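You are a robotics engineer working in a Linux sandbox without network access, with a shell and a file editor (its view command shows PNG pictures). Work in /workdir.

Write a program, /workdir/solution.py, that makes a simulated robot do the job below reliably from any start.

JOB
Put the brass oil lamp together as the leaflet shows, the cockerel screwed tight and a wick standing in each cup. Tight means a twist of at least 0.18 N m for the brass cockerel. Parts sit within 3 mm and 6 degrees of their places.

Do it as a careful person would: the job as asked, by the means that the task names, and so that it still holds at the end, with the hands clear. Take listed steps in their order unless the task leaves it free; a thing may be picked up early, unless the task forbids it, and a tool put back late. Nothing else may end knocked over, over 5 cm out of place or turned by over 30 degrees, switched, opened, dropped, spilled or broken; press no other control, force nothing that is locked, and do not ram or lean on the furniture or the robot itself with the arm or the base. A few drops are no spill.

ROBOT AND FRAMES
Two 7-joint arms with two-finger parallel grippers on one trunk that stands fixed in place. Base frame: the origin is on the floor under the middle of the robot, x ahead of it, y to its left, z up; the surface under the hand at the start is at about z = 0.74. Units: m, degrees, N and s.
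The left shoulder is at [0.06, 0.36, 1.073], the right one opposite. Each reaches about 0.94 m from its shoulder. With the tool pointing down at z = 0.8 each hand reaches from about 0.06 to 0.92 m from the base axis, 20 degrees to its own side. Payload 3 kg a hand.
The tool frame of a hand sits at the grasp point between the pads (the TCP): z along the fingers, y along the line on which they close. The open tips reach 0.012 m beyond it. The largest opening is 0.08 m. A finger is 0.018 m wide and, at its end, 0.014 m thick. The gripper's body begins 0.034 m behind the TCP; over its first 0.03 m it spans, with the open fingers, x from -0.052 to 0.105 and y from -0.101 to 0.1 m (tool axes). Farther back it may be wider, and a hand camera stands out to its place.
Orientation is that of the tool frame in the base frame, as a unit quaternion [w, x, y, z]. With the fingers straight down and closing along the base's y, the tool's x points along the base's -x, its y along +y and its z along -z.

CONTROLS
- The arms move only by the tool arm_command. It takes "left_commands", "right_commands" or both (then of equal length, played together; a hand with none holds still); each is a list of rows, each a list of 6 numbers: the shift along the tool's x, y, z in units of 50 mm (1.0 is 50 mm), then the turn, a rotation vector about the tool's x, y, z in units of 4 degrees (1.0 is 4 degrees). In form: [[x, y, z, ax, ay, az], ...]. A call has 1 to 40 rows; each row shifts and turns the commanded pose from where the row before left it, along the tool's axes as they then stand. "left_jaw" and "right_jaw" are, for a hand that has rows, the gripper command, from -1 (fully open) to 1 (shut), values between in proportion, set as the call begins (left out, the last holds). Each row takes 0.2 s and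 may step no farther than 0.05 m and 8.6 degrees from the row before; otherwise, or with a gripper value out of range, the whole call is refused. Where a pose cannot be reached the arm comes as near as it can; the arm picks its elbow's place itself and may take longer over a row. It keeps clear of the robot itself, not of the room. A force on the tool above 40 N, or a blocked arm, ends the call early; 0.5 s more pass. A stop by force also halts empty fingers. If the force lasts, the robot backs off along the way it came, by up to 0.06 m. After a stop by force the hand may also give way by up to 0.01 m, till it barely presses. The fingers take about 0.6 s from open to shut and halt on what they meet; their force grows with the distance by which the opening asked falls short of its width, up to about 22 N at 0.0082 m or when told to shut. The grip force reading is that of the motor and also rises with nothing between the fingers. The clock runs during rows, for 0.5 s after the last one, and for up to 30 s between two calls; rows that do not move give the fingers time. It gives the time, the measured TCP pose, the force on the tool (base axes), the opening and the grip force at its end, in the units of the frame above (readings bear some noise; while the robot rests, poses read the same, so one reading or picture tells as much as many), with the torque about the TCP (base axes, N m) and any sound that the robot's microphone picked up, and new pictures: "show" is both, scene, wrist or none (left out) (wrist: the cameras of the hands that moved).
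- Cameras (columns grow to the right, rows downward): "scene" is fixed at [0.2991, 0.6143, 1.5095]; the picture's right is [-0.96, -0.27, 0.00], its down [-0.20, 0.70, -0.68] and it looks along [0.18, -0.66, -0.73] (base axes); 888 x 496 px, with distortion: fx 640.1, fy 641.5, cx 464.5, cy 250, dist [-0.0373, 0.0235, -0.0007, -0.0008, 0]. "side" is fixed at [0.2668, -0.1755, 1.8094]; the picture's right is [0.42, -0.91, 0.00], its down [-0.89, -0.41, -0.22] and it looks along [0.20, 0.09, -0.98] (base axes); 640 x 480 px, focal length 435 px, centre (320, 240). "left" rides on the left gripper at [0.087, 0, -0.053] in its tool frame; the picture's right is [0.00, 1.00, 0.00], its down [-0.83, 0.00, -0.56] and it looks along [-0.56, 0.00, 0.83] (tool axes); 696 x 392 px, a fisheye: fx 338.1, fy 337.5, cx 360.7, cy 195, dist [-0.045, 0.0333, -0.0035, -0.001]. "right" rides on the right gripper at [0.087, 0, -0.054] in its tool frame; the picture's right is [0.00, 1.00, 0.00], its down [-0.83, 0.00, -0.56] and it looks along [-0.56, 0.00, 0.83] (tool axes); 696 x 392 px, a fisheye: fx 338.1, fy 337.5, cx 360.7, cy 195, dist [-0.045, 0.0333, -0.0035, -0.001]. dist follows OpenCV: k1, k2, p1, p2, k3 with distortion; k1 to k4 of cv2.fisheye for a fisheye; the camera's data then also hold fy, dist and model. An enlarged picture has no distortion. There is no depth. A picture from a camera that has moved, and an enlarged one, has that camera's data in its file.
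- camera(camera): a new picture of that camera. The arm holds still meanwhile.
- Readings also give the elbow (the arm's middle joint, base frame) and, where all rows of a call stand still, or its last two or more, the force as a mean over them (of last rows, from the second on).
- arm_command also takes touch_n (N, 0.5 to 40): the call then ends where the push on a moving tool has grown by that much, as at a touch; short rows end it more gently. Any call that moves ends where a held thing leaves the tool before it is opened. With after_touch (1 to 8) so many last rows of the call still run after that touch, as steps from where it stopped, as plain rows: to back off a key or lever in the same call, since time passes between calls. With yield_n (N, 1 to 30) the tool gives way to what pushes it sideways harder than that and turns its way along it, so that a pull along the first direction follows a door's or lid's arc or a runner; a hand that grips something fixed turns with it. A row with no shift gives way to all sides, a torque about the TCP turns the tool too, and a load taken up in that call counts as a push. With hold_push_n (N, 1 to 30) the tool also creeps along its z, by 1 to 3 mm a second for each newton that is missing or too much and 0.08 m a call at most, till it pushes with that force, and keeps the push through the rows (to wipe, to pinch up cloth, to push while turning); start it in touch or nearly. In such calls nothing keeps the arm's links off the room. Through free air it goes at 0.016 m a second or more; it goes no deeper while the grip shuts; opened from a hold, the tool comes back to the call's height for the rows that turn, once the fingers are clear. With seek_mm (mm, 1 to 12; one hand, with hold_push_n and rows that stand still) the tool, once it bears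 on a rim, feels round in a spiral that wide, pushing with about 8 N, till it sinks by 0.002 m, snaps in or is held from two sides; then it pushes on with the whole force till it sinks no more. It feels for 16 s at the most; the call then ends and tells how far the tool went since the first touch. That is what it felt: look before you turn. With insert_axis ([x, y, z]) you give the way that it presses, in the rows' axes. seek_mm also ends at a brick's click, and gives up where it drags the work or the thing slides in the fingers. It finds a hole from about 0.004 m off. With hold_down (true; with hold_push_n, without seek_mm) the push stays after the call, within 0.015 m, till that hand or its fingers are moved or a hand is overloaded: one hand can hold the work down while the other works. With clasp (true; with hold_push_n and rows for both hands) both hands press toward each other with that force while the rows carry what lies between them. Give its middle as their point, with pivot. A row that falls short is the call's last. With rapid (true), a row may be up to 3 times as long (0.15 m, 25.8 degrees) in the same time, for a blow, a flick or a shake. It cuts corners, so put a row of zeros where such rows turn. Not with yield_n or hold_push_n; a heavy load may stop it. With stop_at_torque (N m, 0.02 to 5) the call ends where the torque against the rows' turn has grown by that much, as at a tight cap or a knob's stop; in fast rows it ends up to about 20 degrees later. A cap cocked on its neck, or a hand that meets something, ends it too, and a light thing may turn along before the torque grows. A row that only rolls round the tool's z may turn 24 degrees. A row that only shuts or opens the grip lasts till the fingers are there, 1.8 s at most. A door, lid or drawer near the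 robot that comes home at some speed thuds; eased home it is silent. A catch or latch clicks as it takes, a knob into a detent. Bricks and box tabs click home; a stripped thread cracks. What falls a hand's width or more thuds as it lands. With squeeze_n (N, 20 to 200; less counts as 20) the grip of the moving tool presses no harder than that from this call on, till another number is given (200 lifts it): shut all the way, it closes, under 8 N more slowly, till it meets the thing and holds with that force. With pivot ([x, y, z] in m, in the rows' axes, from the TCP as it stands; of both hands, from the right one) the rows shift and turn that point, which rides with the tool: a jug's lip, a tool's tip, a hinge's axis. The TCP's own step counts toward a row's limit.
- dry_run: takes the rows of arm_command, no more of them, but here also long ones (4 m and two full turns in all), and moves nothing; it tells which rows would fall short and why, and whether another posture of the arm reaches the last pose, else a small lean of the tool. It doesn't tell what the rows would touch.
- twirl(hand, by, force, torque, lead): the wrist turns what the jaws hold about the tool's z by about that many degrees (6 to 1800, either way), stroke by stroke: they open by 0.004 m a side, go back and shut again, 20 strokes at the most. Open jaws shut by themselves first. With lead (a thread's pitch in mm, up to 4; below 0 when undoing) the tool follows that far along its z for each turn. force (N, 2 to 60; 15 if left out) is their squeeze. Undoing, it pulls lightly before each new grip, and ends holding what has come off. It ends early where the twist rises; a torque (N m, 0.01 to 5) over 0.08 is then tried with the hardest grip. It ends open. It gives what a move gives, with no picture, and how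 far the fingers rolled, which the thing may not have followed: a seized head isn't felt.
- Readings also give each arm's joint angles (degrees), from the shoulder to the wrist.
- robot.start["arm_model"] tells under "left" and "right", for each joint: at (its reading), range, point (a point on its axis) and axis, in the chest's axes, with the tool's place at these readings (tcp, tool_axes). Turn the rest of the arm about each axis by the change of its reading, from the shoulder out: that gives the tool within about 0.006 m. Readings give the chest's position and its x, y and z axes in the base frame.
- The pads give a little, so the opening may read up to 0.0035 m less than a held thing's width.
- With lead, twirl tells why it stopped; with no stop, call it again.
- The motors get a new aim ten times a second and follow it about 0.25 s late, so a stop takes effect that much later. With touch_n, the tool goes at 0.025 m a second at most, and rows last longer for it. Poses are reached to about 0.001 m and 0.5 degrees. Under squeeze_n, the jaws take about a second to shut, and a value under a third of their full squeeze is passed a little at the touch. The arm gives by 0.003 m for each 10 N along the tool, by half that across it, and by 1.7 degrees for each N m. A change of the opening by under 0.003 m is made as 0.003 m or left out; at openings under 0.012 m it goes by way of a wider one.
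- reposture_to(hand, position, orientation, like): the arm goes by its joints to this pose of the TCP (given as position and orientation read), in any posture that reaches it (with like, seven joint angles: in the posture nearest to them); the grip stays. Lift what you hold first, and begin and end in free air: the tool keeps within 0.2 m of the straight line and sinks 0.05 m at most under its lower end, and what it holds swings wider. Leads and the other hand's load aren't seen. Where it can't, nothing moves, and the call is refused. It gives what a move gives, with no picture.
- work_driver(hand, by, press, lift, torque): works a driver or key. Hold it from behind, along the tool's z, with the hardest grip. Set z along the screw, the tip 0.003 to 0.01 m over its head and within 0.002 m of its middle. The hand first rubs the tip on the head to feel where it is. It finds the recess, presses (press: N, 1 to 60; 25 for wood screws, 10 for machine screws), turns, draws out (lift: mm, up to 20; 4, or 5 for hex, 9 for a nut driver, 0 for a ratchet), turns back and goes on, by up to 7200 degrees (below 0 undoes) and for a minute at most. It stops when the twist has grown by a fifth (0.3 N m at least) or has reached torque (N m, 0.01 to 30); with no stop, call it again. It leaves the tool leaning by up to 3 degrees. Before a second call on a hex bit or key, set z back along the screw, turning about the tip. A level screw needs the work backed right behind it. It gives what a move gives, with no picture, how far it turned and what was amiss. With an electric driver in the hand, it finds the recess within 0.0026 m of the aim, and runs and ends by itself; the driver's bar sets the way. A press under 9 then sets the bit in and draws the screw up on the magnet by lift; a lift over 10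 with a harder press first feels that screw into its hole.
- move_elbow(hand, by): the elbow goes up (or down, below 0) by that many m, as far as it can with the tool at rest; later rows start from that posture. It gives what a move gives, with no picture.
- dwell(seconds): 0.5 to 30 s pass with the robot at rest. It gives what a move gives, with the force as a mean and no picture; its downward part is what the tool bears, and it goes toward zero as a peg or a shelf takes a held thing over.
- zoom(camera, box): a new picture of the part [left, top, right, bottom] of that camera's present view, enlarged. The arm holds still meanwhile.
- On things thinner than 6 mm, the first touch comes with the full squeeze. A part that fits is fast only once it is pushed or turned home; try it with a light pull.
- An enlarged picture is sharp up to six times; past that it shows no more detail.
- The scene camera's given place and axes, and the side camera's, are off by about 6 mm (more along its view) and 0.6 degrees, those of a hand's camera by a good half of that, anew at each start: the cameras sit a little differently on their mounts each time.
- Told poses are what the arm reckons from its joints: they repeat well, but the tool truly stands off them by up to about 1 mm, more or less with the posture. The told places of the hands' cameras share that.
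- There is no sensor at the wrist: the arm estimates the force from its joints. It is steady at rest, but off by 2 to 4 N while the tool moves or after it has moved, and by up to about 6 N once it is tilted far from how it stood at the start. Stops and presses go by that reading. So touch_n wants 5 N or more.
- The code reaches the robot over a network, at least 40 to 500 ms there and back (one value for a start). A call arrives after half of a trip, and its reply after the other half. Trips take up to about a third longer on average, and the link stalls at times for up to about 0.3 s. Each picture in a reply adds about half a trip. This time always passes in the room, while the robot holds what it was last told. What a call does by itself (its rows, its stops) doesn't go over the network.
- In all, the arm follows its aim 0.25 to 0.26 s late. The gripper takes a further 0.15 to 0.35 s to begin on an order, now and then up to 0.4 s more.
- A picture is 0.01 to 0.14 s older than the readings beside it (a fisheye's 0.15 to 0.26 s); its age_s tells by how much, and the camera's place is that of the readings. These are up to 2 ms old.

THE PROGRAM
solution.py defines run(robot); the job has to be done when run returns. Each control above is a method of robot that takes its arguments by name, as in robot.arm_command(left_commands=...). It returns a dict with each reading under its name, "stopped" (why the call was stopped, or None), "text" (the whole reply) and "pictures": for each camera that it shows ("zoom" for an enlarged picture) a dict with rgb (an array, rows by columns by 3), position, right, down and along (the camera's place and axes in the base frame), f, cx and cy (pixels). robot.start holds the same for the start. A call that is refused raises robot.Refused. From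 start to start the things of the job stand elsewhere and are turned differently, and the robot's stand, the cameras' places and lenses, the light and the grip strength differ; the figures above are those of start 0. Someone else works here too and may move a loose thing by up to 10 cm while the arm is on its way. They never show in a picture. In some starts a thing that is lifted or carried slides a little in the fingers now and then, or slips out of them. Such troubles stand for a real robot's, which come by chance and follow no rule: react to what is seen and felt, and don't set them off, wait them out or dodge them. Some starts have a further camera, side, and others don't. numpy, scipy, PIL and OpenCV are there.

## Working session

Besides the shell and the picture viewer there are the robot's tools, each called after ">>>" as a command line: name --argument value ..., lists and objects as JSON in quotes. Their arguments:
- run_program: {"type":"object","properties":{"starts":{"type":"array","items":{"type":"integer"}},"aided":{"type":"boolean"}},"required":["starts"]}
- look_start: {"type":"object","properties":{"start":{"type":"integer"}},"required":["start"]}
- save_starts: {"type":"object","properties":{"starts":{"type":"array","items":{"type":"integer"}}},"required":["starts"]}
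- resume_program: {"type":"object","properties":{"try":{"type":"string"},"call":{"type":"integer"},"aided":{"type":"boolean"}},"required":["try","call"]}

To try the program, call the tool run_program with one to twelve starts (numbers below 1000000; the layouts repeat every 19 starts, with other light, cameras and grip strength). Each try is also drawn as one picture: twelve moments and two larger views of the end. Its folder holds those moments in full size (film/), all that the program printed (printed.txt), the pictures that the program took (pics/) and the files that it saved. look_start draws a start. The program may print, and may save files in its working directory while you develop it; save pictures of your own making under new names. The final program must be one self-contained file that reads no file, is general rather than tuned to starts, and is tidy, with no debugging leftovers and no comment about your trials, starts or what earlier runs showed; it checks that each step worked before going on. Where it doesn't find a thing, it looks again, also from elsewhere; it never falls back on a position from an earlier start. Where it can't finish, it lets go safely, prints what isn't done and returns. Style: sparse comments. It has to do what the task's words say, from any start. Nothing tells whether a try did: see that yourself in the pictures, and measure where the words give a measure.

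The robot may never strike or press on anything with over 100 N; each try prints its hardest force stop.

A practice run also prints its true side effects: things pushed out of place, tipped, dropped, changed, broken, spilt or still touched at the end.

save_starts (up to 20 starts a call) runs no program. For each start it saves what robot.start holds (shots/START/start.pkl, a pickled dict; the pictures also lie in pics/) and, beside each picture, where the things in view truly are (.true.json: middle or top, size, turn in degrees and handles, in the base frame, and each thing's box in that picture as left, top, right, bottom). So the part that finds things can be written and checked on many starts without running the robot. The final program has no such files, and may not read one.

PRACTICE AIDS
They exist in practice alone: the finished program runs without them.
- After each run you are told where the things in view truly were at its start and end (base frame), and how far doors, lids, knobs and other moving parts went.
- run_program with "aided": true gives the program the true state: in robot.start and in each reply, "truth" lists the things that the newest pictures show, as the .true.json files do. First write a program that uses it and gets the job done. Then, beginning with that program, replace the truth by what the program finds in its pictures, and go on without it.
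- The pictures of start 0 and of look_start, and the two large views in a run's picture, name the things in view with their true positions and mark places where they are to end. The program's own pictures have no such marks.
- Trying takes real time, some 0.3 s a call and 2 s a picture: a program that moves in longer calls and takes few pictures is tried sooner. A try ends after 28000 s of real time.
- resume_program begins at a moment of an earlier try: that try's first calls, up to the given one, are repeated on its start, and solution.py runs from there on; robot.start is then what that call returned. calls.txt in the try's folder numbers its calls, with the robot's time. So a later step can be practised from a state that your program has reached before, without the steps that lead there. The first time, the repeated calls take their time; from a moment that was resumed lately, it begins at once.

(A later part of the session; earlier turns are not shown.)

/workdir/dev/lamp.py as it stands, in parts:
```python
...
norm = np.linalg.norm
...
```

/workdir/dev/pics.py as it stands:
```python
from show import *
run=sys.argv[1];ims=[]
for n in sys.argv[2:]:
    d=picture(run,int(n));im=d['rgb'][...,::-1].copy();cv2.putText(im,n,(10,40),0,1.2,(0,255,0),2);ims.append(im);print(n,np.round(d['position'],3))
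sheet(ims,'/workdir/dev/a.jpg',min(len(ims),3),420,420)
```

>>> run_program --starts '[114,115,119,133,135,139,108,112]' --aided true

```text
start 114: the program ran to its end; ended at 1339 s after 758 calls; force stops 1, the hardest at 40 N; side effects: none; picture: runs/029_start114/film.png
truly, at the start (base frame, m): lamp foot middle [0.524, -0.005, 0.831], turned 175.0 degrees; bulbous stem middle [0.392, 0.044, 0.768], turned 140.0 degrees; five-armed crown middle [0.599, 0.192, 0.751], turned 74.0 degrees; ribbed stem middle [0.366, -0.02, 0.761], turned 21.0 degrees; oil cup middle [0.659, -0.188, 0.751], turned 59.0 degrees; cotton wick middle [0.626, -0.089, 0.757], turned -165.0 degrees; oil cup middle [0.349, -0.237, 0.751], turned 101.0 degrees; cotton wick middle [0.427, -0.231, 0.757], turned 33.0 degrees; oil cup middle [0.358, -0.107, 0.751], turned 69.0 degrees; cotton wick middle [0.544, -0.3, 0.757], turned 96.0 degrees; oil cup middle [0.574, -0.167, 0.751], turned 7.0 degrees; cotton wick middle [0.463, -0.113, 0.757], turned -157.0 degrees; oil cup middle [0.53, -0.242, 0.751], turned 3.0 degrees; cotton wick middle [0.588, -0.243, 0.757], turned 151.0 degrees; brass cockerel middle [0.305, 0.11, 0.774], turned -74.0 degrees; biscuit middle [0.459, -0.439, 0.756], turned -90.0 degrees
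truly, at the end (base frame, m): lamp foot middle [0.419, 0.176, 0.831], turned 155.0 degrees; bulbous stem middle [0.419, 0.176, 0.818], turned 120.0 degrees; five-armed crown middle [0.415, 0.181, 0.857], turned 34.0 degrees; ribbed stem middle [0.419, 0.176, 0.889], turned -59.0 degrees; oil cup middle [0.355, 0.157, 0.856], turned -14.0 degrees; cotton wick middle [0.354, 0.156, 0.873], turned 166.0 degrees; oil cup middle [0.382, 0.23, 0.856], turned 137.0 degrees; cotton wick middle [0.382, 0.23, 0.873], turned -118.0 degrees; oil cup middle [0.459, 0.228, 0.856], turned -44.0 degrees; cotton wick middle [0.461, 0.229, 0.873], turned 127.0 degrees; oil cup middle [0.417, 0.11, 0.856], turned 50.0 degrees; cotton wick middle [0.481, 0.154, 0.873], turned -115.0 degrees; oil cup middle [0.48, 0.154, 0.856], turned 28.0 degrees; cotton wick middle [0.418, 0.109, 0.873], turned 180.0 degrees; brass cockerel middle [0.419, 0.177, 0.944], turned -89.0 degrees; oil cake middle [0.418, -0.511, 0.762], turned -90.0 degrees
('wick', 1, 7)
Setback: the cockerel is not in its place.
Setback: the lamp did not get to its place.
Setback: the lamp did not get to its place.
Setback: the wick has moved.
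Setback: stopped in row 4 (left hand): the held thing left the tool; the commanded pose is now the measured one.
DONE 758 calls 1338.8 s

start 115: the program ran to its end; ended at 1810 s after 948 calls; force stops 0; side effects: none; picture: runs/029_start115/film.png
truly, at the start (base frame, m): lamp foot middle [0.568, 0.043, 0.831], turned 91.0 degrees; bulbous stem middle [0.445, 0.176, 0.768], turned 83.0 degrees; five-armed crown middle [0.615, 0.241, 0.751], turned -103.0 degrees; ribbed stem middle [0.431, 0.113, 0.761], turned -114.0 degrees; oil cup middle [0.407, -0.239, 0.751], turned -71.0 degrees; cotton wick middle [0.407, -0.119, 0.757], turned 57.0 degrees; oil cup middle [0.411, -0.048, 0.751], turned -82.0 degrees; cotton wick middle [0.386, 0.006, 0.757], turned -5.0 degrees; oil cup middle [0.694, -0.263, 0.751], turned 13.0 degrees; cotton wick middle [0.677, -0.079, 0.757], turned 78.0 degrees; oil cup middle [0.541, -0.176, 0.751], turned -23.0 degrees; cotton wick middle [0.664, 0.002, 0.757], turned 11.0 degrees; oil cup middle [0.641, -0.182, 0.751], turned 149.0 degrees; cotton wick middle [0.61, -0.25, 0.757], turned 101.0 degrees; brass cockerel middle [0.343, 0.233, 0.774], turned -19.0 degrees; biscuit middle [0.509, -0.389, 0.756], turned -90.0 degrees
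truly, at the end (base frame, m): lamp foot middle [0.422, 0.061, 0.831], turned 86.0 degrees; bulbous stem middle [0.422, 0.061, 0.818], turned 76.0 degrees; five-armed crown middle [0.428, 0.062, 0.857], turned -82.0 degrees; ribbed stem middle [0.422, 0.061, 0.889], turned -120.0 degrees; oil cup middle [0.488, 0.07, 0.856], turned -154.0 degrees; cotton wick middle [0.785, 0.11, 0.753], turned -173.0 degrees; oil cup middle [0.365, 0.093, 0.856], turned -36.0 degrees; cotton wick middle [0.365, 0.094, 0.873], turned -17.0 degrees; oil cup middle [0.375, 0.016, 0.856], turned 116.0 degrees; cotton wick middle [0.489, 0.069, 0.873], turned -109.0 degrees; oil cup middle [0.435, 0.127, 0.856], turned -48.0 degrees; cotton wick middle [0.453, 0.001, 0.873], turned 142.0 degrees; oil cup middle [0.451, 0.002, 0.856], turned -141.0 degrees; cotton wick middle [0.435, 0.128, 0.873], turned 60.0 degrees; brass cockerel middle [0.422, 0.062, 0.944], turned -61.0 degrees; red box left front ear middle [0.407, -0.563, 0.741], turned to -0.0 degrees (shut 90.0, open 0.0)
truly, parts that move: red box left front ear turns from 90 (shut) to 0 (open) degrees: -0 at the start, -0 to -0 on the way, -0 at the end
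('wick', 1, 4)
Setback: the lamp did not get to its place.
Setback: the lamp did not get to its place.
Setback: the wick is not where it was seen.
Setback: the lamp did not get to its place.
Setback: the wick is not where it was seen.
Setback: the wick is not where it was seen.
Setback: the wick is not where it was seen.
Setback: no wick is in sight.
Setback: no wick is in sight.
Setback: no wick is in sight.
^^^^^^^^^^^^^^^^^^^^^^^^^^^^^
SystemExit: too many setbacks

FAILED 948 calls 1809.8 s

start 119: the program ran to its end; ended at 1133 s after 729 calls; force stops 0; side effects: none; picture: runs/029_start119/film.png
truly, at the start (base frame, m): lamp foot middle [0.569, 0.098, 0.831], turned 88.0 degrees; bulbous stem middle [0.363, 0.355, 0.768], turned 88.0 degrees; five-armed crown middle [0.516, 0.307, 0.751], turned -170.0 degrees; ribbed stem middle [0.392, 0.114, 0.761], turned 136.0 degrees; oil cup middle [0.394, -0.22, 0.751], turned -114.0 degrees; cotton wick middle [0.449, 0.041, 0.757], turned -101.0 degrees; oil cup middle [0.76, -0.149, 0.751], turned -103.0 degrees; cotton wick middle [0.687, -0.087, 0.757], turned -18.0 degrees; oil cup middle [0.648, -0.235, 0.751], turned 137.0 degrees; cotton wick middle [0.343, -0.034, 0.757], turned 143.0 degrees; oil cup middle [0.516, -0.166, 0.751], turned -174.0 degrees; cotton wick middle [0.699, -0.17, 0.757], turned -116.0 degrees; oil cup middle [0.414, -0.079, 0.751], turned 81.0 degrees; cotton wick middle [0.577, -0.137, 0.757], turned -86.0 degrees; brass cockerel middle [0.439, 0.177, 0.774], turned -77.0 degrees; biscuit middle [0.509, -0.339, 0.756], turned -90.0 degrees
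truly, at the end (base frame, m): lamp foot middle [0.482, 0.149, 0.831], turned 85.0 degrees; bulbous stem middle [0.482, 0.149, 0.818], turned 64.0 degrees; five-armed crown middle [0.484, 0.143, 0.857], turned -157.0 degrees; ribbed stem middle [0.482, 0.149, 0.889], turned 136.0 degrees; oil cup middle [0.497, 0.213, 0.856], turned -152.0 degrees; cotton wick middle [0.547, 0.154, 0.873], turned 155.0 degrees; oil cup middle [0.433, 0.106, 0.856], turned -107.0 degrees; cotton wick middle [0.433, 0.106, 0.873], turned -23.0 degrees; oil cup middle [0.425, 0.182, 0.856], turned -176.0 degrees; cotton wick middle [0.425, 0.182, 0.873], turned -157.0 degrees; oil cup middle [0.508, 0.089, 0.856], turned -46.0 degrees; cotton wick middle [0.508, 0.088, 0.873], turned 11.0 degrees; oil cup middle [0.547, 0.155, 0.856], turned -8.0 degrees; cotton wick middle [0.496, 0.212, 0.873], turned -88.0 degrees; brass cockerel middle [0.481, 0.149, 0.944], turned -56.0 degrees; red box inner wall middle [0.351, -0.62, 0.741], turned to 0.0 degrees (shut 90.0, open 0.0)
truly, parts that move: red box inner wall turns from 90 (shut) to 0 (open) degrees: 0 at the start, 0 to 0 on the way, 0 at the end
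('wick', 1, 4)
Setback: the lamp did not get to its place.
Setback: stopped in row 11 (left hand): the held thing left the tool; the commanded pose is now the measured one.
Setback: the lamp did not get to its place.
DONE 729 calls 1133.0 s

start 133: the program ran to its end; ended at 1372 s after 734 calls; force stops 0; side effects: none; picture: runs/029_start133/film.png
truly, at the start (base frame, m): lamp foot middle [0.524, -0.005, 0.831], turned 175.0 degrees; bulbous stem middle [0.392, 0.044, 0.768], turned 140.0 degrees; five-armed crown middle [0.599, 0.192, 0.751], turned 74.0 degrees; ribbed stem middle [0.366, -0.021, 0.761], turned 21.0 degrees; oil cup middle [0.659, -0.188, 0.751], turned 59.0 degrees; cotton wick middle [0.626, -0.089, 0.757], turned -165.0 degrees; oil cup middle [0.349, -0.237, 0.751], turned 101.0 degrees; cotton wick middle [0.427, -0.231, 0.757], turned 33.0 degrees; oil cup middle [0.358, -0.107, 0.751], turned 69.0 degrees; cotton wick middle [0.544, -0.301, 0.757], turned 96.0 degrees; oil cup middle [0.574, -0.168, 0.751], turned 7.0 degrees; cotton wick middle [0.463, -0.113, 0.757], turned -157.0 degrees; oil cup middle [0.53, -0.242, 0.751], turned 3.0 degrees; cotton wick middle [0.588, -0.243, 0.757], turned 151.0 degrees; brass cockerel middle [0.305, 0.11, 0.774], turned -74.0 degrees; biscuit middle [0.459, -0.439, 0.756], turned -90.0 degrees
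truly, at the end (base frame, m): lamp foot middle [0.452, -0.032, 0.831], turned 169.0 degrees; bulbous stem middle [0.453, -0.032, 0.818], turned 134.0 degrees; five-armed crown middle [0.447, -0.028, 0.857], turned 47.0 degrees; ribbed stem middle [0.452, -0.032, 0.889], turned 28.0 degrees; oil cup middle [0.394, -0.065, 0.856], turned 45.0 degrees; cotton wick middle [0.393, -0.065, 0.873], turned 165.0 degrees; oil cup middle [0.479, 0.028, 0.856], turned 76.0 degrees; cotton wick middle [0.465, -0.096, 0.873], turned 58.0 degrees; oil cup middle [0.403, 0.013, 0.856], turned 116.0 degrees; cotton wick middle [0.479, 0.027, 0.873], turned 129.0 degrees; oil cup middle [0.465, -0.096, 0.856], turned 79.0 degrees; cotton wick middle [0.403, 0.014, 0.873], turned 174.0 degrees; oil cup middle [0.517, -0.04, 0.856], turned -93.0 degrees; cotton wick middle [0.517, -0.039, 0.873], turned -157.0 degrees; brass cockerel middle [0.452, -0.031, 0.944], turned -72.0 degrees; oil cake middle [0.418, -0.511, 0.762], turned -90.0 degrees
('wick', 1, 3)
Setback: the wick does not go down.
Setback: the left arm fell short.
Setback: the lamp did not get to its place.
DONE 734 calls 1372.2 s

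start 135: the program ran to its end; ended at 1384 s after 796 calls; force stops 0; side effects: none; picture: runs/029_start135/film.png
truly, at the start (base frame, m): lamp foot middle [0.678, 0.056, 0.831], turned -35.0 degrees; bulbous stem middle [0.493, 0.037, 0.768], turned 99.0 degrees; five-armed crown middle [0.716, 0.294, 0.751], turned -89.0 degrees; ribbed stem middle [0.396, 0.022, 0.761], turned 63.0 degrees; oil cup middle [0.411, 0.195, 0.751], turned -113.0 degrees; cotton wick middle [0.734, -0.204, 0.757], turned -163.0 degrees; oil cup middle [0.62, -0.261, 0.751], turned -56.0 degrees; cotton wick middle [0.772, -0.203, 0.757], turned -85.0 degrees; oil cup middle [0.391, -0.143, 0.751], turned 143.0 degrees; cotton wick middle [0.455, -0.215, 0.757], turned -146.0 degrees; oil cup middle [0.415, -0.066, 0.751], turned -135.0 degrees; cotton wick middle [0.639, -0.187, 0.757], turned 87.0 degrees; oil cup middle [0.592, -0.129, 0.751], turned -80.0 degrees; cotton wick middle [0.782, -0.279, 0.757], turned -103.0 degrees; brass cockerel middle [0.476, 0.115, 0.774], turned -145.0 degrees; biscuit middle [0.559, -0.389, 0.756], turned -90.0 degrees
truly, at the end (base frame, m): lamp foot middle [0.54, 0.092, 0.831], turned -39.0 degrees; bulbous stem middle [0.541, 0.092, 0.818], turned 51.0 degrees; five-armed crown middle [0.546, 0.088, 0.857], turned -125.0 degrees; ribbed stem middle [0.541, 0.091, 0.889], turned 56.0 degrees; oil cup middle [0.475, 0.091, 0.856], turned -21.0 degrees; cotton wick middle [0.596, 0.053, 0.873], turned -96.0 degrees; oil cup middle [0.595, 0.053, 0.856], turned 149.0 degrees; cotton wick middle [0.475, 0.091, 0.873], turned -83.0 degrees; oil cup middle [0.52, 0.154, 0.856], turned 162.0 degrees; cotton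 wick middle [0.52, 0.154, 0.873], turned -128.0 degrees; oil cup middle [0.522, 0.029, 0.856], turned -152.0 degrees; cotton wick middle [0.594, 0.131, 0.873], turned -101.0 degrees; oil cup middle [0.594, 0.132, 0.856], turned 121.0 degrees; cotton wick middle [0.522, 0.029, 0.873], turned 28.0 degrees; brass cockerel middle [0.54, 0.092, 0.944], turned -47.0 degrees; red box left front ear middle [0.457, -0.563, 0.741], turned to -0.0 degrees (shut 90.0, open 0.0)
truly, parts that move: red box left front ear turns from 90 (shut) to 0 (open) degrees: -0 at the start, -0 to -0 on the way, -0 at the end
('wick', 1, 7)
Setback: the bulbous stem has moved.
Setback: the wick does not go down.
Setback: the lamp did not get to its place.
Setback: the lamp did not get to its place.
DONE 796 calls 1383.8 s

start 139: the program ran to its end; ended at 844 s after 547 calls; force stops 1, the hardest at 40 N; side effects: none; picture: runs/029_start139/film.png
truly, at the start (base frame, m): lamp foot middle [0.556, 0.042, 0.831], turned 92.0 degrees; bulbous stem middle [0.416, 0.198, 0.768], turned -128.0 degrees; five-armed crown middle [0.642, 0.279, 0.751], turned -4.0 degrees; ribbed stem middle [0.402, -0.101, 0.761], turned 62.0 degrees; oil cup middle [0.594, -0.083, 0.751], turned 58.0 degrees; cotton wick middle [0.71, -0.083, 0.757], turned -72.0 degrees; oil cup middle [0.632, 0.154, 0.751], turned 89.0 degrees; cotton wick middle [0.347, -0.276, 0.757], turned -101.0 degrees; oil cup middle [0.419, -0.253, 0.751], turned -116.0 degrees; cotton wick middle [0.704, -0.252, 0.757], turned 70.0 degrees; oil cup middle [0.507, -0.157, 0.751], turned 156.0 degrees; cotton wick middle [0.653, -0.119, 0.757], turned -20.0 degrees; oil cup middle [0.631, -0.213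, 0.751], turned 63.0 degrees; cotton wick middle [0.719, 0.11, 0.757], turned 135.0 degrees; brass cockerel middle [0.359, 0.32, 0.774], turned 69.0 degrees; fudge middle [0.591, -0.389, 0.758], turned -6.0 degrees
truly, at the end (base frame, m): lamp foot middle [0.557, 0.043, 0.831], turned 89.0 degrees; bulbous stem middle [0.558, 0.043, 0.818], turned -134.0 degrees; five-armed crown middle [0.559, 0.049, 0.857], turned -9.0 degrees; ribbed stem middle [0.558, 0.043, 0.889], turned 84.0 degrees; oil cup middle [0.588, -0.015, 0.856], turned 40.0 degrees; cotton wick middle [0.588, -0.015, 0.873], turned 0.0 degrees; oil cup middle [0.5, 0.073, 0.856], turned 152.0 degrees; cotton wick middle [0.623, 0.052, 0.873], turned -140.0 degrees; oil cup middle [0.622, 0.053, 0.856], turned 162.0 degrees; cotton wick middle [0.511, -0.004, 0.873], turned 160.0 degrees; oil cup middle [0.568, 0.108, 0.856], turned 87.0 degrees; cotton wick middle [0.5, 0.074, 0.873], turned -48.0 degrees; oil cup middle [0.511, -0.004, 0.856], turned 120.0 degrees; cotton wick middle [0.569, 0.109, 0.873], turned -37.0 degrees; brass cockerel middle [0.558, 0.043, 0.944], turned 109.0 degrees; red box left front ear middle [0.407, -0.563, 0.741], turned to -0.0 degrees (shut 90.0, open 0.0)
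truly, parts that move: red box left front ear turns from 90 (shut) to 0 (open) degrees: -0 at the start, -0 to -0 on the way, -0 at the end
('wick', 1, 4)
Setback: stopped in row 4 (left hand): the held thing left the tool; the commanded pose is now the measured one.
Setback: the lamp did not get to its place.
DONE 547 calls 843.8 s

start 108: the program ran to its end; ended at 1948 s after 1101 calls; force stops 0; side effects: none; picture: runs/029_start108/film.png
truly, at the start (base frame, m): lamp foot middle [0.628, -0.046, 0.831], turned 100.0 degrees; bulbous stem middle [0.5, 0.113, 0.768], turned -1.0 degrees; five-armed crown middle [0.674, 0.19, 0.751], turned 85.0 degrees; ribbed stem middle [0.495, 0.223, 0.761], turned 117.0 degrees; oil cup middle [0.476, -0.186, 0.751], turned 99.0 degrees; cotton wick middle [0.763, -0.156, 0.757], turned 70.0 degrees; oil cup middle [0.406, -0.253, 0.751], turned -15.0 degrees; cotton wick middle [0.563, -0.362, 0.757], turned -23.0 degrees; oil cup middle [0.484, -0.004, 0.751], turned 147.0 degrees; cotton wick middle [0.468, -0.278, 0.757], turned 135.0 degrees; oil cup middle [0.767, -0.099, 0.751], turned -84.0 degrees; cotton wick middle [0.636, -0.312, 0.757], turned -39.0 degrees; oil cup middle [0.624, -0.186, 0.751], turned -30.0 degrees; cotton wick middle [0.438, -0.372, 0.757], turned 99.0 degrees; brass cockerel middle [0.396, 0.072, 0.774], turned -119.0 degrees; pittu tube middle [0.685, 0.33, 0.802], turned 90.0 degrees
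truly, at the end (base frame, m): lamp foot middle [0.511, -0.094, 0.831], turned 99.0 degrees; bulbous stem middle [0.511, -0.094, 0.818], turned -15.0 degrees; five-armed crown middle [0.51, -0.088, 0.857], turned 13.0 degrees; ribbed stem middle [0.511, -0.094, 0.889], turned 69.0 degrees; oil cup middle [0.485, -0.154, 0.856], turned 106.0 degrees; cotton wick middle [0.444, -0.087, 0.873], turned 20.0 degrees; oil cup middle [0.497, -0.029, 0.856], turned -2.0 degrees; cotton wick middle [0.559, -0.135, 0.873], turned 174.0 degrees; oil cup middle [0.567, -0.06, 0.856], turned 42.0 degrees; cotton wick middle [0.834, 0.056, 0.757], turned 70.0 degrees; oil cup middle [0.56, -0.137, 0.856], turned 26.0 degrees; cotton wick middle [0.486, -0.152, 0.873], turned 56.0 degrees; oil cup middle [0.446, -0.088, 0.856], turned -80.0 degrees; cotton wick middle [0.498, -0.029, 0.873], turned 96.0 degrees; brass cockerel middle [0.511, -0.093, 0.944], turned -49.0 degrees; steamer pot middle [0.59, 0.645, 0.784], turned 90.0 degrees
('wick', 1, 4)
Setback: the wick does not go down.
Setback: the lamp did not get to its place.
Setback: the lamp did not get to its place.
Setback: no wick is in sight.
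Setback: no wick is in sight.
Setback: no wick is in sight.
Setback: no wick is in sight.
Setback: no wick is in sight.
Setback: no wick is in sight.
Setback: no wick is in sight.
^^^^^^^^^^^^^^^^^^^^^^^^^^^^^
SystemExit: too many setbacks

FAILED 1101 calls 1947.3 s

start 112: the program ran to its end; ended at 1273 s after 771 calls; force stops 1, the hardest at 40 N; side effects: none; picture: runs/029_start112/film.png
truly, at the start (base frame, m): lamp foot middle [0.58, -0.07, 0.831], turned 176.0 degrees; bulbous stem middle [0.481, 0.054, 0.768], turned 142.0 degrees; five-armed crown middle [0.66, 0.131, 0.751], turned -10.0 degrees; ribbed stem middle [0.52, 0.246, 0.761], turned 20.0 degrees; oil cup middle [0.762, -0.155, 0.751], turned -90.0 degrees; cotton wick middle [0.462, -0.161, 0.757], turned -42.0 degrees; oil cup middle [0.426, -0.326, 0.751], turned 5.0 degrees; cotton wick middle [0.711, -0.073, 0.757], turned -23.0 degrees; oil cup middle [0.45, -0.048, 0.751], turned 34.0 degrees; cotton wick middle [0.397, -0.228, 0.757], turned -64.0 degrees; oil cup middle [0.54, -0.366, 0.751], turned -53.0 degrees; cotton wick middle [0.546, -0.178, 0.757], turned -152.0 degrees; oil cup middle [0.623, -0.329, 0.751], turned -144.0 degrees; cotton wick middle [0.69, -0.146, 0.757], turned 52.0 degrees; brass cockerel middle [0.496, 0.19, 0.774], turned -150.0 degrees; biscuit middle [0.559, -0.489, 0.756], turned -90.0 degrees
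truly, at the end (base frame, m): lamp foot middle [0.483, 0.029, 0.831], turned 162.0 degrees; bulbous stem middle [0.483, 0.028, 0.818], turned 131.0 degrees; five-armed crown middle [0.486, 0.034, 0.857], turned -31.0 degrees; ribbed stem middle [0.483, 0.029, 0.889], turned -10.0 degrees; oil cup middle [0.517, 0.085, 0.856], turned -106.0 degrees; cotton wick middle [0.439, 0.079, 0.873], turned 171.0 degrees; oil cup middle [0.44, 0.079, 0.856], turned 47.0 degrees; cotton wick middle [0.49, -0.036, 0.873], turned -48.0 degrees; oil cup middle [0.423, 0.004, 0.856], turned 27.0 degrees; cotton wick middle [0.516, 0.084, 0.873], turned -95.0 degrees; oil cup middle [0.547, 0.014, 0.856], turned 174.0 degrees; cotton wick middle [0.547, 0.015, 0.873], turned -80.0 degrees; oil cup middle [0.489, -0.037, 0.856], turned -5.0 degrees; cotton wick middle [0.423, 0.004, 0.873], turned 31.0 degrees; brass cockerel middle [0.482, 0.029, 0.944], turned -51.0 degrees; oil cake middle [0.518, -0.561, 0.762], turned -90.0 degrees
('wick', 1, 4)
Setback: the bulbous stem has moved.
Setback: the lamp did not get to its place.
Setback: the lamp did not get to its place.
DONE 771 calls 1273.2 s
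```

```bash
cd /workdir/runs; for s in 114 119 139 112 135 133; do echo "== $s"; grep -A9 "\] move_lamp" 029_start$s/log.txt | grep "move_lamp\|reach\| arm \|grasp\|SETBACK\|fit lamp" | cut -c1-175 | sed 's/the force on the tool//; s/the commanded.*//'; done | head -120
```

```text
== 114
[324 651s] move_lamp left (0.509 -0.007 0.960 y-84 t-0) -> [0.45 0.06 0.74]
[329 665s]    fit lamp s=0.58 d(-0.9 1.6) turn -0.5 err(-0.7 1.0 0.0) tilt0 0.2s
[333 671s]    grasp -> gap 0.0078 off(-0.3 0.0 0.2) grip 32.3 0.1s
[335 676s]    reach False F [-0.3, -0.2, -23.6] -> [1.2, -1.6, -22.7] M [0.26, 0.21, 0.09] off(0.0 -0.8 8.3) gap 0.0078
[336 678s]    reach True F [1.2, -1.6, -22.7] -> [0.1, -0.3, -19.5] M [0.1, -0.06, 0.04] off(0.6 0.3 0.6) gap 0.0078
[338 681s] SETBACK the lamp did not get to its place
[526 957s] move_lamp left (0.450 0.057 0.960 y-87 t-0) -> [0.42 0.18 0.74]
[530 972s]    fit lamp s=0.62 d(-0.0 3.4) turn -0.0 err(-0.2 1.5 -0.0) tilt0 0.2s
[534 978s]    grasp -> gap 0.0078 off(0.1 0.1 -0.1) grip 31.8 0.1s
[536 985s]    reach False F [-1.1, -0.1, -25.1] -> [-0.3, -1.6, -24.5] M [0.18, -0.12, 0.05] off(0.5 -1.2 7.0) gap 0.0078
[537 986s]    reach True F [-0.3, -1.6, -24.5] -> [-2.0, -0.7, -22.1] M [0.2, -0.13, 0.05] off(-0.6 0.2 0.6) gap 0.0078
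[539 989s] SETBACK the lamp did not get to its place
== 119
[134 214s] move_lamp left (0.569 0.099 0.925 y-78 t-0) -> [0.51 0.03 0.74]
[137 220s]    fit lamp s=0.69 d(-0.1 0.3) turn -0.1 err(0.2 1.1 0.0) tilt0 0.2s
[141 224s]    grasp -> gap 0.0072 off(-0.7 -0.1 -0.4) grip 29.0 0.1s
[143 230s]    arm left {'touch_n': 15} [0.5181, 0.0316, 0.9446] F [2.2, -0.5, 0.9] Mz -0.03 gap 0.0  changed by as much  
[143 230s]    reach False F [0.2, 0.0, -16.3] -> [2.2, -0.5, 0.9] M [0.24, 0.13, -0.03] off(8.1 1.6 11.6) gap 0.0
[144 232s]    reach True F [2.2, -0.5, 0.9] -> [0.1, -1.5, 2.7] M [0.35, -0.02, -0.18] off(-1.0 0.7 -0.2) gap 0.0
[146 234s] SETBACK the lamp did not get to its place
[167 256s]    fit lamp s=0.70 d(4.6 2.9) turn -6.1 err(-0.6 -0.4 0.0) tilt0 1.1s
[541 842s] move_lamp left (0.569 0.101 0.960 y-56 t-0) -> [0.48 0.15 0.74]
[544 850s]    fit lamp s=0.66 d(-0.8 -1.0) turn -0.0 err(0.2 -0.0 0.0) tilt0 0.3s
[548 855s]    grasp -> gap 0.008 off(0.0 0.3 0.2) grip 29.4 0.1s
[550 861s]    reach False F [0.5, -1.3, -23.4] -> [3.3, -2.1, -24.0] M [0.36, 0.38, -0.13] off(1.2 0.1 9.1) gap 0.008
[551 863s]    reach True F [3.3, -2.1, -24.0] -> [0.8, -0.2, -18.8] M [0.13, 0.0, -0.07] off(-0.5 -0.3 0.6) gap 0.008
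[553 865s] SETBACK the lamp did not get to its place
[573 886s]    fit lamp s=0.71 d(3.1 1.6) turn -0.5 err(-0.4 -0.1 0.0) tilt0 1.6s
== 139
[153 239s] move_lamp left (0.557 0.043 0.925 y-78 t-0) -> [ 4.80000000e-01 -3.88578059e-16  7.40000000e-01]
[156 244s]    fit lamp s=0.76 d(-0.2 0.4) turn 0.0 err(0.3 1.5 0.0) tilt0 0.2s
[160 249s]    grasp -> gap 0.0074 off(-0.6 0.4 0.3) grip 26.9 0.1s
[162 250s]    arm left {'touch_n': 15} [0.5515, 0.0395, 0.9372] F [0.3, -0.2, 0.4] Mz 0.01 gap 0.0 the held thing left the tool; the comman  
[162 250s]    reach False F [-0.9, 1.4, -14.3] -> [0.3, -0.2, 0.4] M [0.07, -0.04, 0.01] off(71.5 39.5 4.2) gap 0.0
[163 251s]    arm left {'touch_n': 7} [0.5516, 0.0399, 0.9343] F [0.1, 0.4, 1.2] Mz -0.06 gap 0.0  changed by as much  
[163 251s]    reach False F [0.3, -0.2, 0.4] -> [0.1, 0.4, 1.2] M [-0.01, 0.03, -0.06] off(0.1 0.4 9.3) gap 0.0
[165 254s] SETBACK the lamp did not get to its place
[185 276s]    fit lamp s=0.73 d(3.5 -1.1) turn -2.6 err(0.7 1.0 -0.0) tilt0 1.1s
== 112
[196 326s] move_lamp left (0.580 -0.070 0.925 y-90 t-0) -> [ 5.40000000e-01 -3.88578059e-16  7.40000000e-01]
[200 338s]    fit lamp s=0.67 d(-1.4 1.0) turn -0.3 err(-1.3 0.9 0.0) tilt0 0.2s
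[204 343s]    grasp -> gap 0.0074 off(0.2 0.2 -0.5) grip 38.0 0.1s
[206 348s]    reach False F [0.1, 1.8, -21.3] -> [1.6, 0.4, -20.7] M [-0.03, 0.26, 0.03] off(0.6 -0.4 7.5) gap 0.0071
[207 349s]    reach True F [1.6, 0.4, -20.7] -> [0.7, 1.7, -16.5] M [-0.22, 0.11, 0.13] off(0.3 0.6 1.2) gap 0.0071
[209 352s] SETBACK the lamp did not get to its place
[230 375s]    fit lamp s=0.56 d(3.1 1.9) turn -9.8 err(0.2 0.9 0.0) tilt0 1.0s
[525 867s] move_lamp left (0.539 -0.001 0.960 y-50 t-0) -> [0.48 0.03 0.74]
[528 875s]    fit lamp s=0.61 d(-0.6 1.3) turn -0.3 err(-1.5 0.4 0.0) tilt0 0.3s
[532 880s]    grasp -> gap 0.0077 off(-0.6 -0.0 -0.4) grip 38.1 0.1s
[534 885s]    reach False F [-0.6, 0.9, -22.3] -> [0.4, -0.1, -24.2] M [0.05, 0.27, 0.03] off(0.5 -0.4 8.0) gap 0.0077
[535 886s]    reach True F [0.4, -0.1, -24.2] -> [-0.3, 2.1, -23.4] M [-0.24, 0.1, 0.09] off(-0.3 -1.0 0.1) gap 0.0077
[537 889s] SETBACK the lamp did not get to its place
[557 910s]    fit lamp s=0.64 d(1.6 0.1) turn -1.1 err(-0.4 0.2 0.0) tilt0 1.6s
== 135
[403 758s] move_lamp left (0.683 0.059 0.960 y-42 t-0) -> [0.6  0.06 0.74]
[407 766s]    fit lamp s=0.53 d(-0.7 -0.2) turn 0.0 err(1.5 -1.5 0.0) tilt0 0.2s
[411 772s]    grasp -> gap 0.0078 off(-0.3 0.3 -0.0) grip 42.8 0.1s
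[413 777s]    reach False F [-0.3, 0.4, -22.0] -> [0.4, -0.2, -21.3] M [0.08, 0.19, -0.03] off(0.1 -0.2 8.2) gap 0.0078
[414 779s]    reach True F [0.4, -0.2, -21.3] -> [0.1, 1.0, -20.4] M [-0.17, 0.09, 0.15] off(0.2 0.4 0.4) gap 0.0078
[416 782s] SETBACK the lamp did not get to its place
[642 1107s] move_lamp left (0.598 0.061 0.960 y-46 t-0) -> [0.54 0.09 0.74]
[646 1121s]    fit lamp s=0.53 d(0.7 -0.8) turn -0.0 err(1.2 -0.9 -0.0) tilt0 0.3s
[650 1127s]    grasp -> gap 0.0078 off(-0.4 0.3 -0.3) grip 42.7 0.1s
[652 1132s]    reach False F [0.6, -0.3, -23.5] -> [0.1, 1.3, -24.1] M [-0.19, 0.22, -0.13] off(0.6 0.5 9.1) gap 0.0078
[653 1134s]    reach True F [0.1, 1.3, -24.1] -> [-0.8, 1.8, -22.9] M [-0.12, -0.14, 0.23] off(-0.2 -0.3 0.2) gap 0.0078
[655 1136s] SETBACK the lamp did not get to its place
[675 1161s]    fit lamp s=0.61 d(0.6 3.7) turn 0.4 err(1.3 -1.0 0.0) tilt0 1.7s
== 133
[208 438s] move_lamp left (0.522 -0.004 0.897 y-90 t-0) -> [0.57 0.06 0.74]
[211 445s]    fit lamp s=0.71 d(0.3 -0.1) turn -0.0 err(-1.7 0.5 0.0) tilt0 0.2s
[215 451s]    grasp -> gap 0.0078 off(0.7 -0.0 -0.6) grip 24.1 0.1s
[217 456s]    reach True F [-1.0, 0.5, -18.4] -> [-0.7, -2.0, -18.3] M [0.12, -0.05, 0.05] off(0.6 -0.2 5.9) gap 0.0078
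[218 458s]    reach True F [-0.7, -2.0, -18.3] -> [-1.5, -1.8, -15.8] M [0.13, -0.14, 0.07] off(-0.3 0.2 1.1) gap 0.0078
[221 461s]    fit lamp s=0.70 d(-1.0 0.5) turn -2.9 err(-1.7 1.5 0.0) tilt0 0.5s
[535 1016s] move_lamp left (0.568 0.058 0.960 y-71 t-0) -> [ 0.45 -0.03  0.74]
[538 1025s]    fit lamp s=0.53 d(-0.3 -0.3) turn 0.1 err(-1.6 -0.1 0.0) tilt0 0.3s
[542 1032s]    grasp -> gap 0.0078 off(0.7 0.2 0.5) grip 24.0 0.1s
[544 1039s]    reach False F [-1.7, -0.7, -23.4] -> [-1.1, -0.7, -24.1] M [0.07, 0.12, 0.15] off(1.3 0.2 9.3) gap 0.0078
[545 1041s]    reach True F [-1.1, -0.7, -24.1] -> [-1.6, 0.0, -19.8] M [0.04, -0.2, 0.12] off(0.0 -0.3 1.4) gap 0.0078
[547 1045s] SETBACK the lamp did not get to its place
[567 1071s]    fit lamp s=0.50 d(-1.3 -0.6) turn -1.5 err(-1.8 0.7 0.0) tilt0 1.6s
```

```bash
cd /workdir/runs; for s in 114 139 112; do echo "== $s"; grep -B3 -A3 " arm .*\(above\|over\|exceed\|40\b N\|seek\)" 029_start$s/log.txt | cut -c1-200 | head -24; done; grep -h LEANT 029*/log.txt; for s in 115 108; do echo "== $s"; grep "LAB\|SETBACK\|TRUTH new cotton\|close_look -> wick\|draw_out\|shift_lamp\|missing \['w" 029_start$s/log.txt | cut -c1-150 | head -48; done
```

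```text
== 114
[156 296s]    load cockerel True took d(0.0 0.0 -1.1) sw 0.0 err(-1.4 0.3 1.5) tilt0 | s=0.67 d(0.0 0.0 -1.1) sw 0.0 | s=0.76 d(-1.4 0.0 0.5) sw 0.3
[157 296s]    fit lamp s=0.64 d(-0.5 -0.0) turn 0.0 err(-0.9 1.4 0.0) tilt0 0.2s
[159 299s]    arm left {'touch_n': 7} [0.5223, -0.004, 0.9706] F [0.3, -0.2, -1.6] Mz -0.01 gap 0.0078 the force on the tool changed by as much  
[160 317s]    arm left {'hold_push_n': 8, 'seek_mm': 4} [0.5183, -0.0061, 0.9679] F [10.0, 3.4, 5.7] Mz 0.0 gap 0.0078   []
[160 317s]    lower -> off(-4.4 -2.3 1.6) F [10.0, 3.4, 5.7] gap 0.0078 0.0s
[161 322s]    arm left {'stop_at_torque': 0.32, 'hold_push_n': 5} [0.5218, -0.0053, 0.9689] F [-7.7, -3.1, 4.5] Mz -0.07 gap 0.0078   
[162 325s]    opened left Mz -0.07 -> 0.01 F [0.3, 0.0, 0.6]
== 139
[200 305s]    load cockerel True took d(-0.0 0.1 0.0) sw 0.0 err(-0.0 0.4 -0.5) tilt0 | s=0.84 d(-0.0 0.1 0.0) sw 0.0 | s=0.87 d(-0.0 0.1 -0.1) sw 0.4
[201 305s]    fit lamp s=0.60 d(0.5 -1.3) turn 0.4 err(1.2 -0.2 -0.0) tilt0 0.2s
[203 308s]    arm right {'touch_n': 7} [0.5591, 0.0431, 0.9721] F [0.0, 0.2, -1.3] Mz -0.12 gap 0.0079 the force on the tool changed by as much  
[204 325s]    arm right {'hold_push_n': 8, 'seek_mm': 4} [0.5583, 0.0432, 0.9685] F [-0.6, 1.2, 7.5] Mz -0.08 gap 0.0079   []
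[204 325s]    lower -> off(-0.6 0.8 -0.1) F [-0.6, 1.2, 7.5] gap 0.0079 0.0s
[205 330s]    arm right {'stop_at_torque': 0.32, 'hold_push_n': 5} [0.5566, 0.0435, 0.9674] F [2.5, 7.2, 4.7] Mz -0.01 gap 0.0079   
[206 332s]    opened right Mz -0.01 -> 0.00 F [1.1, 1.6, 0.4]
== 112
[660 1186s]    LEANT ['the right forearm leant on something, up to 5 N']
[661 1187s]    LEANT ['the right forearm leant on something, up to 6 N']
[662 1189s]    LEANT ['the right forearm leant on something, up to 6 N']
[102 176s]    LEANT ['the left forearm leant on something, up to 30 N']
== 115
[41 73s] LAB mode ('wick', 1, 4)
[61 119s] LAB edge wick 0 [0.79 0.11]
[66 133s]    close_look -> wick r0.012 from 0.90/0 (0.406,-0.120) 0.91/0 err(0.3 0.1 0.0) tilt0 0.1s
[74 148s]    TRUTH new cotton wick [0.722, 0.129, 0.813] tilt 85 [0.802, 0.824]
[80 161s]    TRUTH new cotton wick [0.785, 0.11, 0.753] tilt 137 [0.733, 0.773]
[100 195s]    close_look -> wick r0.02 from 0.79/84 (0.790,0.110) 0.72/90 err(1.0 -1.0 7.0) tilt137 4.7s
[107 224s]    close_look -> wick r0.012 from 1.05/0 (0.664,0.001) 0.94/0 err(0.3 -0.3 0.0) tilt0 0.1s
[125 256s]    TRUTH new cotton wick [0.42, 0.03, 0.757] tilt 0 [0.74, 0.774]
[170 329s] SETBACK the lamp did not get to its place
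[194 365s]    close_look -> wick r0.02 from 0.68/90 (0.786,0.109) 0.70/90 err(1.0 -0.8 7.0) tilt137 3.1s
[409 793s]    close_look -> wick r0.012 from 1.02/0 (0.420,0.029) 0.97/0 err(0.5 -0.5 0.0) tilt0 0.1s
[430 827s]    close_look -> wick r0.012 from 1.07/0 (0.677,-0.082) 0.96/0 err(-0.8 -0.2 0.0) tilt0 0.1s
[450 860s]    close_look -> wick r0.012 from 0.98/0 (0.611,-0.252) 0.98/0 err(0.3 0.4 0.0) tilt0 0.1s
[470 889s]    close_look -> wick r0.012 from 1.06/0 (0.386,0.005) 0.95/0 err(-0.4 -0.4 0.0) tilt0 0.1s
[484 909s]    draw_out -> wick False 0.8s
[496 939s] SETBACK the lamp did not get to its place
[519 973s]    close_look -> wick r0.02 from 0.67/90 (0.786,0.109) 0.73/90 err(0.8 -0.7 7.0) tilt137 3.0s
[537 1001s] draw_out left (0.783 0.110 0.763 y-194 t58) (-35.8 100.7 0.0)
[540 1013s]    close_look -> wick r0.012 from 0.73/90 (0.786,0.109) None err(0.8 -0.7 7.0) tilt137 2.4s
[540 1013s] SETBACK the wick is not where it was seen
[567 1060s]    close_look -> wick r0.02 from 0.60/90 (0.786,0.109) 0.70/90 err(1.3 -1.2 7.0) tilt137 3.1s
[567 1060s]    draw_out -> wick False 0.7s
[579 1089s] SETBACK the lamp did not get to its place
[603 1124s]    close_look -> wick r0.02 from 0.56/90 (0.786,0.109) 0.71/90 err(1.2 -1.4 7.0) tilt137 3.1s
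[622 1154s] draw_out left (0.783 0.109 0.756 y-193 t46) (-66.2 11.4 0.0)
[625 1166s]    close_look -> wick r0.012 from 0.71/90 (0.786,0.109) None err(1.2 -1.4 7.0) tilt137 2.6s
[625 1166s] SETBACK the wick is not where it was seen
[651 1211s]    close_look -> wick r0.02 from 0.47/90 (0.786,0.109) 0.71/90 err(1.0 -1.1 7.0) tilt137 3.2s
[652 1211s] draw_out left (0.783 0.110 0.756 y-9 t-31) (-66.0 41.1 0.0)
[655 1223s]    close_look -> wick r0.012 from 0.71/90 (0.786,0.109) None err(1.0 -1.1 7.0) tilt137 2.3s
[655 1223s] SETBACK the wick is not where it was seen
[679 1263s]    close_look -> wick r0.02 from 0.38/90 (0.786,0.109) None err(1.0 -1.1 7.0) tilt137 3.8s
[682 1271s]    close_look -> wick r0.02 from 0.38/90 (0.786,0.109) 0.78/99 err(2.3 -0.7 7.0) tilt137 3.9s
[683 1271s] draw_out left (0.784 0.110 0.756 y-17 t-31) (-67.3 70.7 0.0)
[686 1284s]    close_look -> wick r0.012 from 0.78/99 (0.787,0.109) None err(2.3 -0.7 7.0) tilt137 4.5s
[686 1284s] SETBACK the wick is not where it was seen
[714 1330s]    find_loose -> missing ['wick']  3.1s
[737 1370s]    find_loose -> missing ['wick']  6.7s
[737 1370s] SETBACK no wick is in sight
[762 1413s]    find_loose -> missing ['wick']  3.1s
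[788 1463s]    close_look -> wick r0.02 from 0.36/90 (0.448,0.491) None err(13.4 363.1 -116.0) tilt0 3.9s
[791 1472s]    close_look -> wick r0.02 from 0.36/90 (0.448,0.491) None err(13.4 363.1 -116.0) tilt0 3.9s
[794 1482s]    close_look -> wick r0.02 from 0.36/90 (0.448,0.491) None err(13.4 363.1 -116.0) tilt0 3.8s
[794 1482s]    find_loose -> missing ['wick']  18.2s
[794 1482s] SETBACK no wick is in sight
[824 1537s]    close_look -> wick r0.02 from 0.35/108 (0.530,-0.065) None err(77.2 -65.6 -116.0) tilt0 4.0s
[827 1545s]    close_look -> wick r0.02 from 0.35/108 (0.530,-0.065) None err(77.2 -65.6 -116.0) tilt0 3.8s
[830 1555s]    close_look -> wick r0.02 from 0.35/108 (0.530,-0.065) None err(77.2 -65.6 -116.0) tilt0 3.8s
== 108
[54 102s] LAB mode ('wick', 1, 4)
[73 126s] LAB edge wick 0 [0.83 0.05]
[78 135s]    close_look -> wick r0.012 from 0.89/0 (0.468,-0.278) 0.96/0 err(0.0 0.8 0.0) tilt0 0.1s
[86 149s]    TRUTH new cotton wick [0.763, 0.069, 0.814] tilt 84 [0.801, 0.827]
[89 153s] SETBACK the wick does not go down
[98 165s]    TRUTH new cotton wick [0.457, -0.011, 0.847] tilt 5 [0.829, 0.865]
[104 177s]    TRUTH new cotton wick [0.421, -0.001, 0.757] tilt 0 [0.74, 0.774]
[118 195s] LAB edge wick 0 [0.83 0.07]
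[124 220s]    close_look -> wick r0.012 from 1.02/0 (0.420,-0.001) 0.95/0 err(1.5 0.8 0.0) tilt0 0.1s
[132 233s]    TRUTH new cotton wick [0.763, 0.087, 0.813] tilt 84 [0.8, 0.826]
[138 246s]    TRUTH new cotton wick [0.787, 0.043, 0.749] tilt 90 [0.738, 0.76]
[156 275s]    close_look -> wick r0.02 from 0.75/84 (0.830,0.069) None err(43.2 26.5 2.0) tilt90 4.7s
[159 282s]    close_look -> wick r0.02 from 0.75/84 (0.830,0.069) None err(43.2 26.5 2.0) tilt90 4.9s
[162 291s]    close_look -> wick r0.02 from 0.75/84 (0.830,0.069) None err(43.2 26.5 2.0) tilt90 4.6s
[165 298s]    close_look -> wick r0.02 from 0.63/0 (0.792,0.037) 0.88/90 err(0.9 1.4 2.0) tilt90 3.0s
[250 451s] SETBACK the lamp did not get to its place
[275 489s]    close_look -> wick r0.02 from 0.88/90 (0.788,0.044) 0.98/90 err(0.6 1.5 2.0) tilt90 1.6s
[483 861s]    close_look -> wick r0.012 from 0.97/0 (0.764,-0.155) 0.98/0 err(-0.5 0.9 0.0) tilt0 0.1s
[502 884s]    close_look -> wick r0.012 from 0.97/0 (0.636,-0.312) 0.98/0 err(-0.7 0.7 -0.0) tilt0 0.1s
[523 915s]    close_look -> wick r0.012 from 0.96/0 (0.438,-0.372) 0.98/0 err(-0.0 1.2 0.0) tilt0 0.1s
[544 943s]    close_look -> wick r0.012 from 1.00/0 (0.562,-0.362) 0.99/0 err(-0.3 1.3 0.0) tilt0 0.1s
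[558 964s]    draw_out -> wick False 0.8s
[572 1000s] SETBACK the lamp did not get to its place
[597 1036s]    close_look -> wick r0.02 from 0.98/90 (0.788,0.045) 0.98/90 err(0.2 1.6 2.0) tilt90 1.5s
[617 1073s] draw_out left (0.784 0.045 0.756 y-17 t-20) (-37.2 15.4 0.0)
[620 1079s]    close_look -> wick r0.012 from 0.98/90 (0.787,0.045) 0.83/90 err(-1.6 0.8 2.0) tilt90 1.2s
[625 1092s]    draw_out -> wick True 2.0s
[627 1096s]    TRUTH new cotton wick [0.834, 0.056, 0.757] tilt 49 [0.737, 0.777]
[646 1125s]    close_look -> wick r0.02 from 0.98/90 (0.750,0.060) None err(-83.8 4.4 3.0) tilt49 3.2s
[649 1132s]    close_look -> wick r0.02 from 0.98/90 (0.750,0.060) None err(-83.8 4.4 3.0) tilt49 3.1s
[652 1141s]    close_look -> wick r0.02 from 0.98/90 (0.750,0.060) None err(-83.8 4.4 3.0) tilt49 3.0s
[659 1157s]    find_loose -> missing ['wick']  12.6s
[681 1191s]    find_loose -> missing ['wick']  6.4s
[681 1191s] SETBACK no wick is in sight
[708 1230s]    find_loose -> missing ['wick']  3.3s
[730 1264s]    find_loose -> missing ['wick']  8.2s
[730 1264s] SETBACK no wick is in sight
[761 1319s]    close_look -> wick r0.02 from 0.42/108 (0.462,0.008) None err(-36.1 36.9 -116.0) tilt0 3.9s
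[764 1328s]    close_look -> wick r0.02 from 0.42/108 (0.462,0.008) None err(-36.1 36.9 -116.0) tilt0 4.0s
[768 1338s]    close_look -> wick r0.02 from 0.42/108 (0.462,0.008) None err(-36.1 36.9 -116.0) tilt0 3.9s
[773 1351s]    close_look -> wick r0.02 from 0.38/90 (0.407,-0.280) None err(-78.7 -128.1 -116.0) tilt0 3.9s
[777 1361s]    close_look -> wick r0.02 from 0.38/90 (0.407,-0.280) None err(-78.7 -128.1 -116.0) tilt0 3.9s
[781 1372s]    close_look -> wick r0.02 from 0.38/90 (0.407,-0.280) None err(-78.7 -128.1 -116.0) tilt0 3.9s
[781 1372s]    find_loose -> missing ['wick']  27.6s
[808 1426s]    close_look -> wick r0.02 from 0.36/108 (0.937,0.316) None err(103.0 259.7 3.0) tilt49 4.0s
[811 1433s]    close_look -> wick r0.02 from 0.36/108 (0.937,0.316) None err(103.0 259.7 3.0) tilt49 4.0s
[814 1440s]    close_look -> wick r0.02 from 0.36/108 (0.937,0.316) None err(103.0 259.7 3.0) tilt49 3.9s
[814 1440s]    find_loose -> missing ['wick']  20.4s
```

```bash
cd /workdir/runs; grep -n "LEANT" 029*/log.txt | cut -c1-120; for s in 114 139 112; do echo "== $s"; grep " arm " 029_start$s/log.txt | python3 -c "
import sys,re,numpy as np
for l in sys.stdin:
    F=eval(re.search(r'F (\[.*?\])',l)[1])
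    if np.linalg.norm(F)>13 or ('gap' in l and l.split('gap')[1].split(None,1)[1:] and 'changed by' not in l and 'torque' not in l and len(l.split('gap')[1].strip())>14): print(l[:200].strip())
"; done; cd ../dev;  python3 pics.py 029_start115 519 540 655; cp a.jpg b.jpg; python3 pics.py 029_start108 620 646 652; python3 -c "
import cv2,numpy as np
cv2.imwrite('a.jpg',np.vstack([cv2.imread('b.jpg'),cv2.imread('a.jpg')]))"
```

```text
029_start114/log.txt:352:[660 1186s]    LEANT ['the right forearm leant on something, up to 5 N']
029_start114/log.txt:353:[661 1187s]    LEANT ['the right forearm leant on something, up to 6 N']
029_start114/log.txt:355:[662 1189s]    LEANT ['the right forearm leant on something, up to 6 N']
029_start135/log.txt:38:[102 176s]    LEANT ['the left forearm leant on something, up to 30 N']
== 114
[697 1249s]    arm left {} [0.4488, 0.0006, 0.774] F [0.0, 1.4, 4.8] Mz 0.07 gap 0.0043 the force on the tool passed its limit a
[698 1250s]    arm left {} [0.4892, -0.0006, 0.8587] F [0.4, -0.4, -2.1] Mz 0.08 gap 0.0054 the held thing left the tool; the comman
== 139
[107 176s]    arm left {} [0.4029, -0.0995, 0.873] F [1.2, 2.3, 0.4] Mz -0.08 gap 0.0 the held thing left the tool; the comman
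[162 250s]    arm left {'touch_n': 15} [0.5515, 0.0395, 0.9372] F [0.3, -0.2, 0.4] Mz 0.01 gap 0.0 the held thing left the tool; the comman
[518 814s]    arm left {} [0.6279, 0.0546, 0.8908] F [0.0, 0.7, 1.6] Mz 0.12 gap 0.0059 the force on the tool passed its limit a
== 112
[453 779s]    arm right {} [0.5456, -0.1776, 0.7739] F [-0.8, -1.6, 1.1] Mz 0.07 gap 0.0047 the force on the tool passed its limit a
519 [0.691 0.277 1.105]
540 [0.715 0.126 0.926]
655 [0.64  0.132 0.845]
620 [0.662 0.083 0.871]
646 [0.549 0.06  1.105]
652 [ 0.726 -0.032  1.124]Traceback (most recent call last):
  File "<string>", line 4, in <module>
    F=eval(re.search(r'F (\[.*?\])',l)[1])
           ~~~~~~~~~~~~~~~~~~~~~~~~~~~^^^
TypeError: 'NoneType' object is not subscriptable
```

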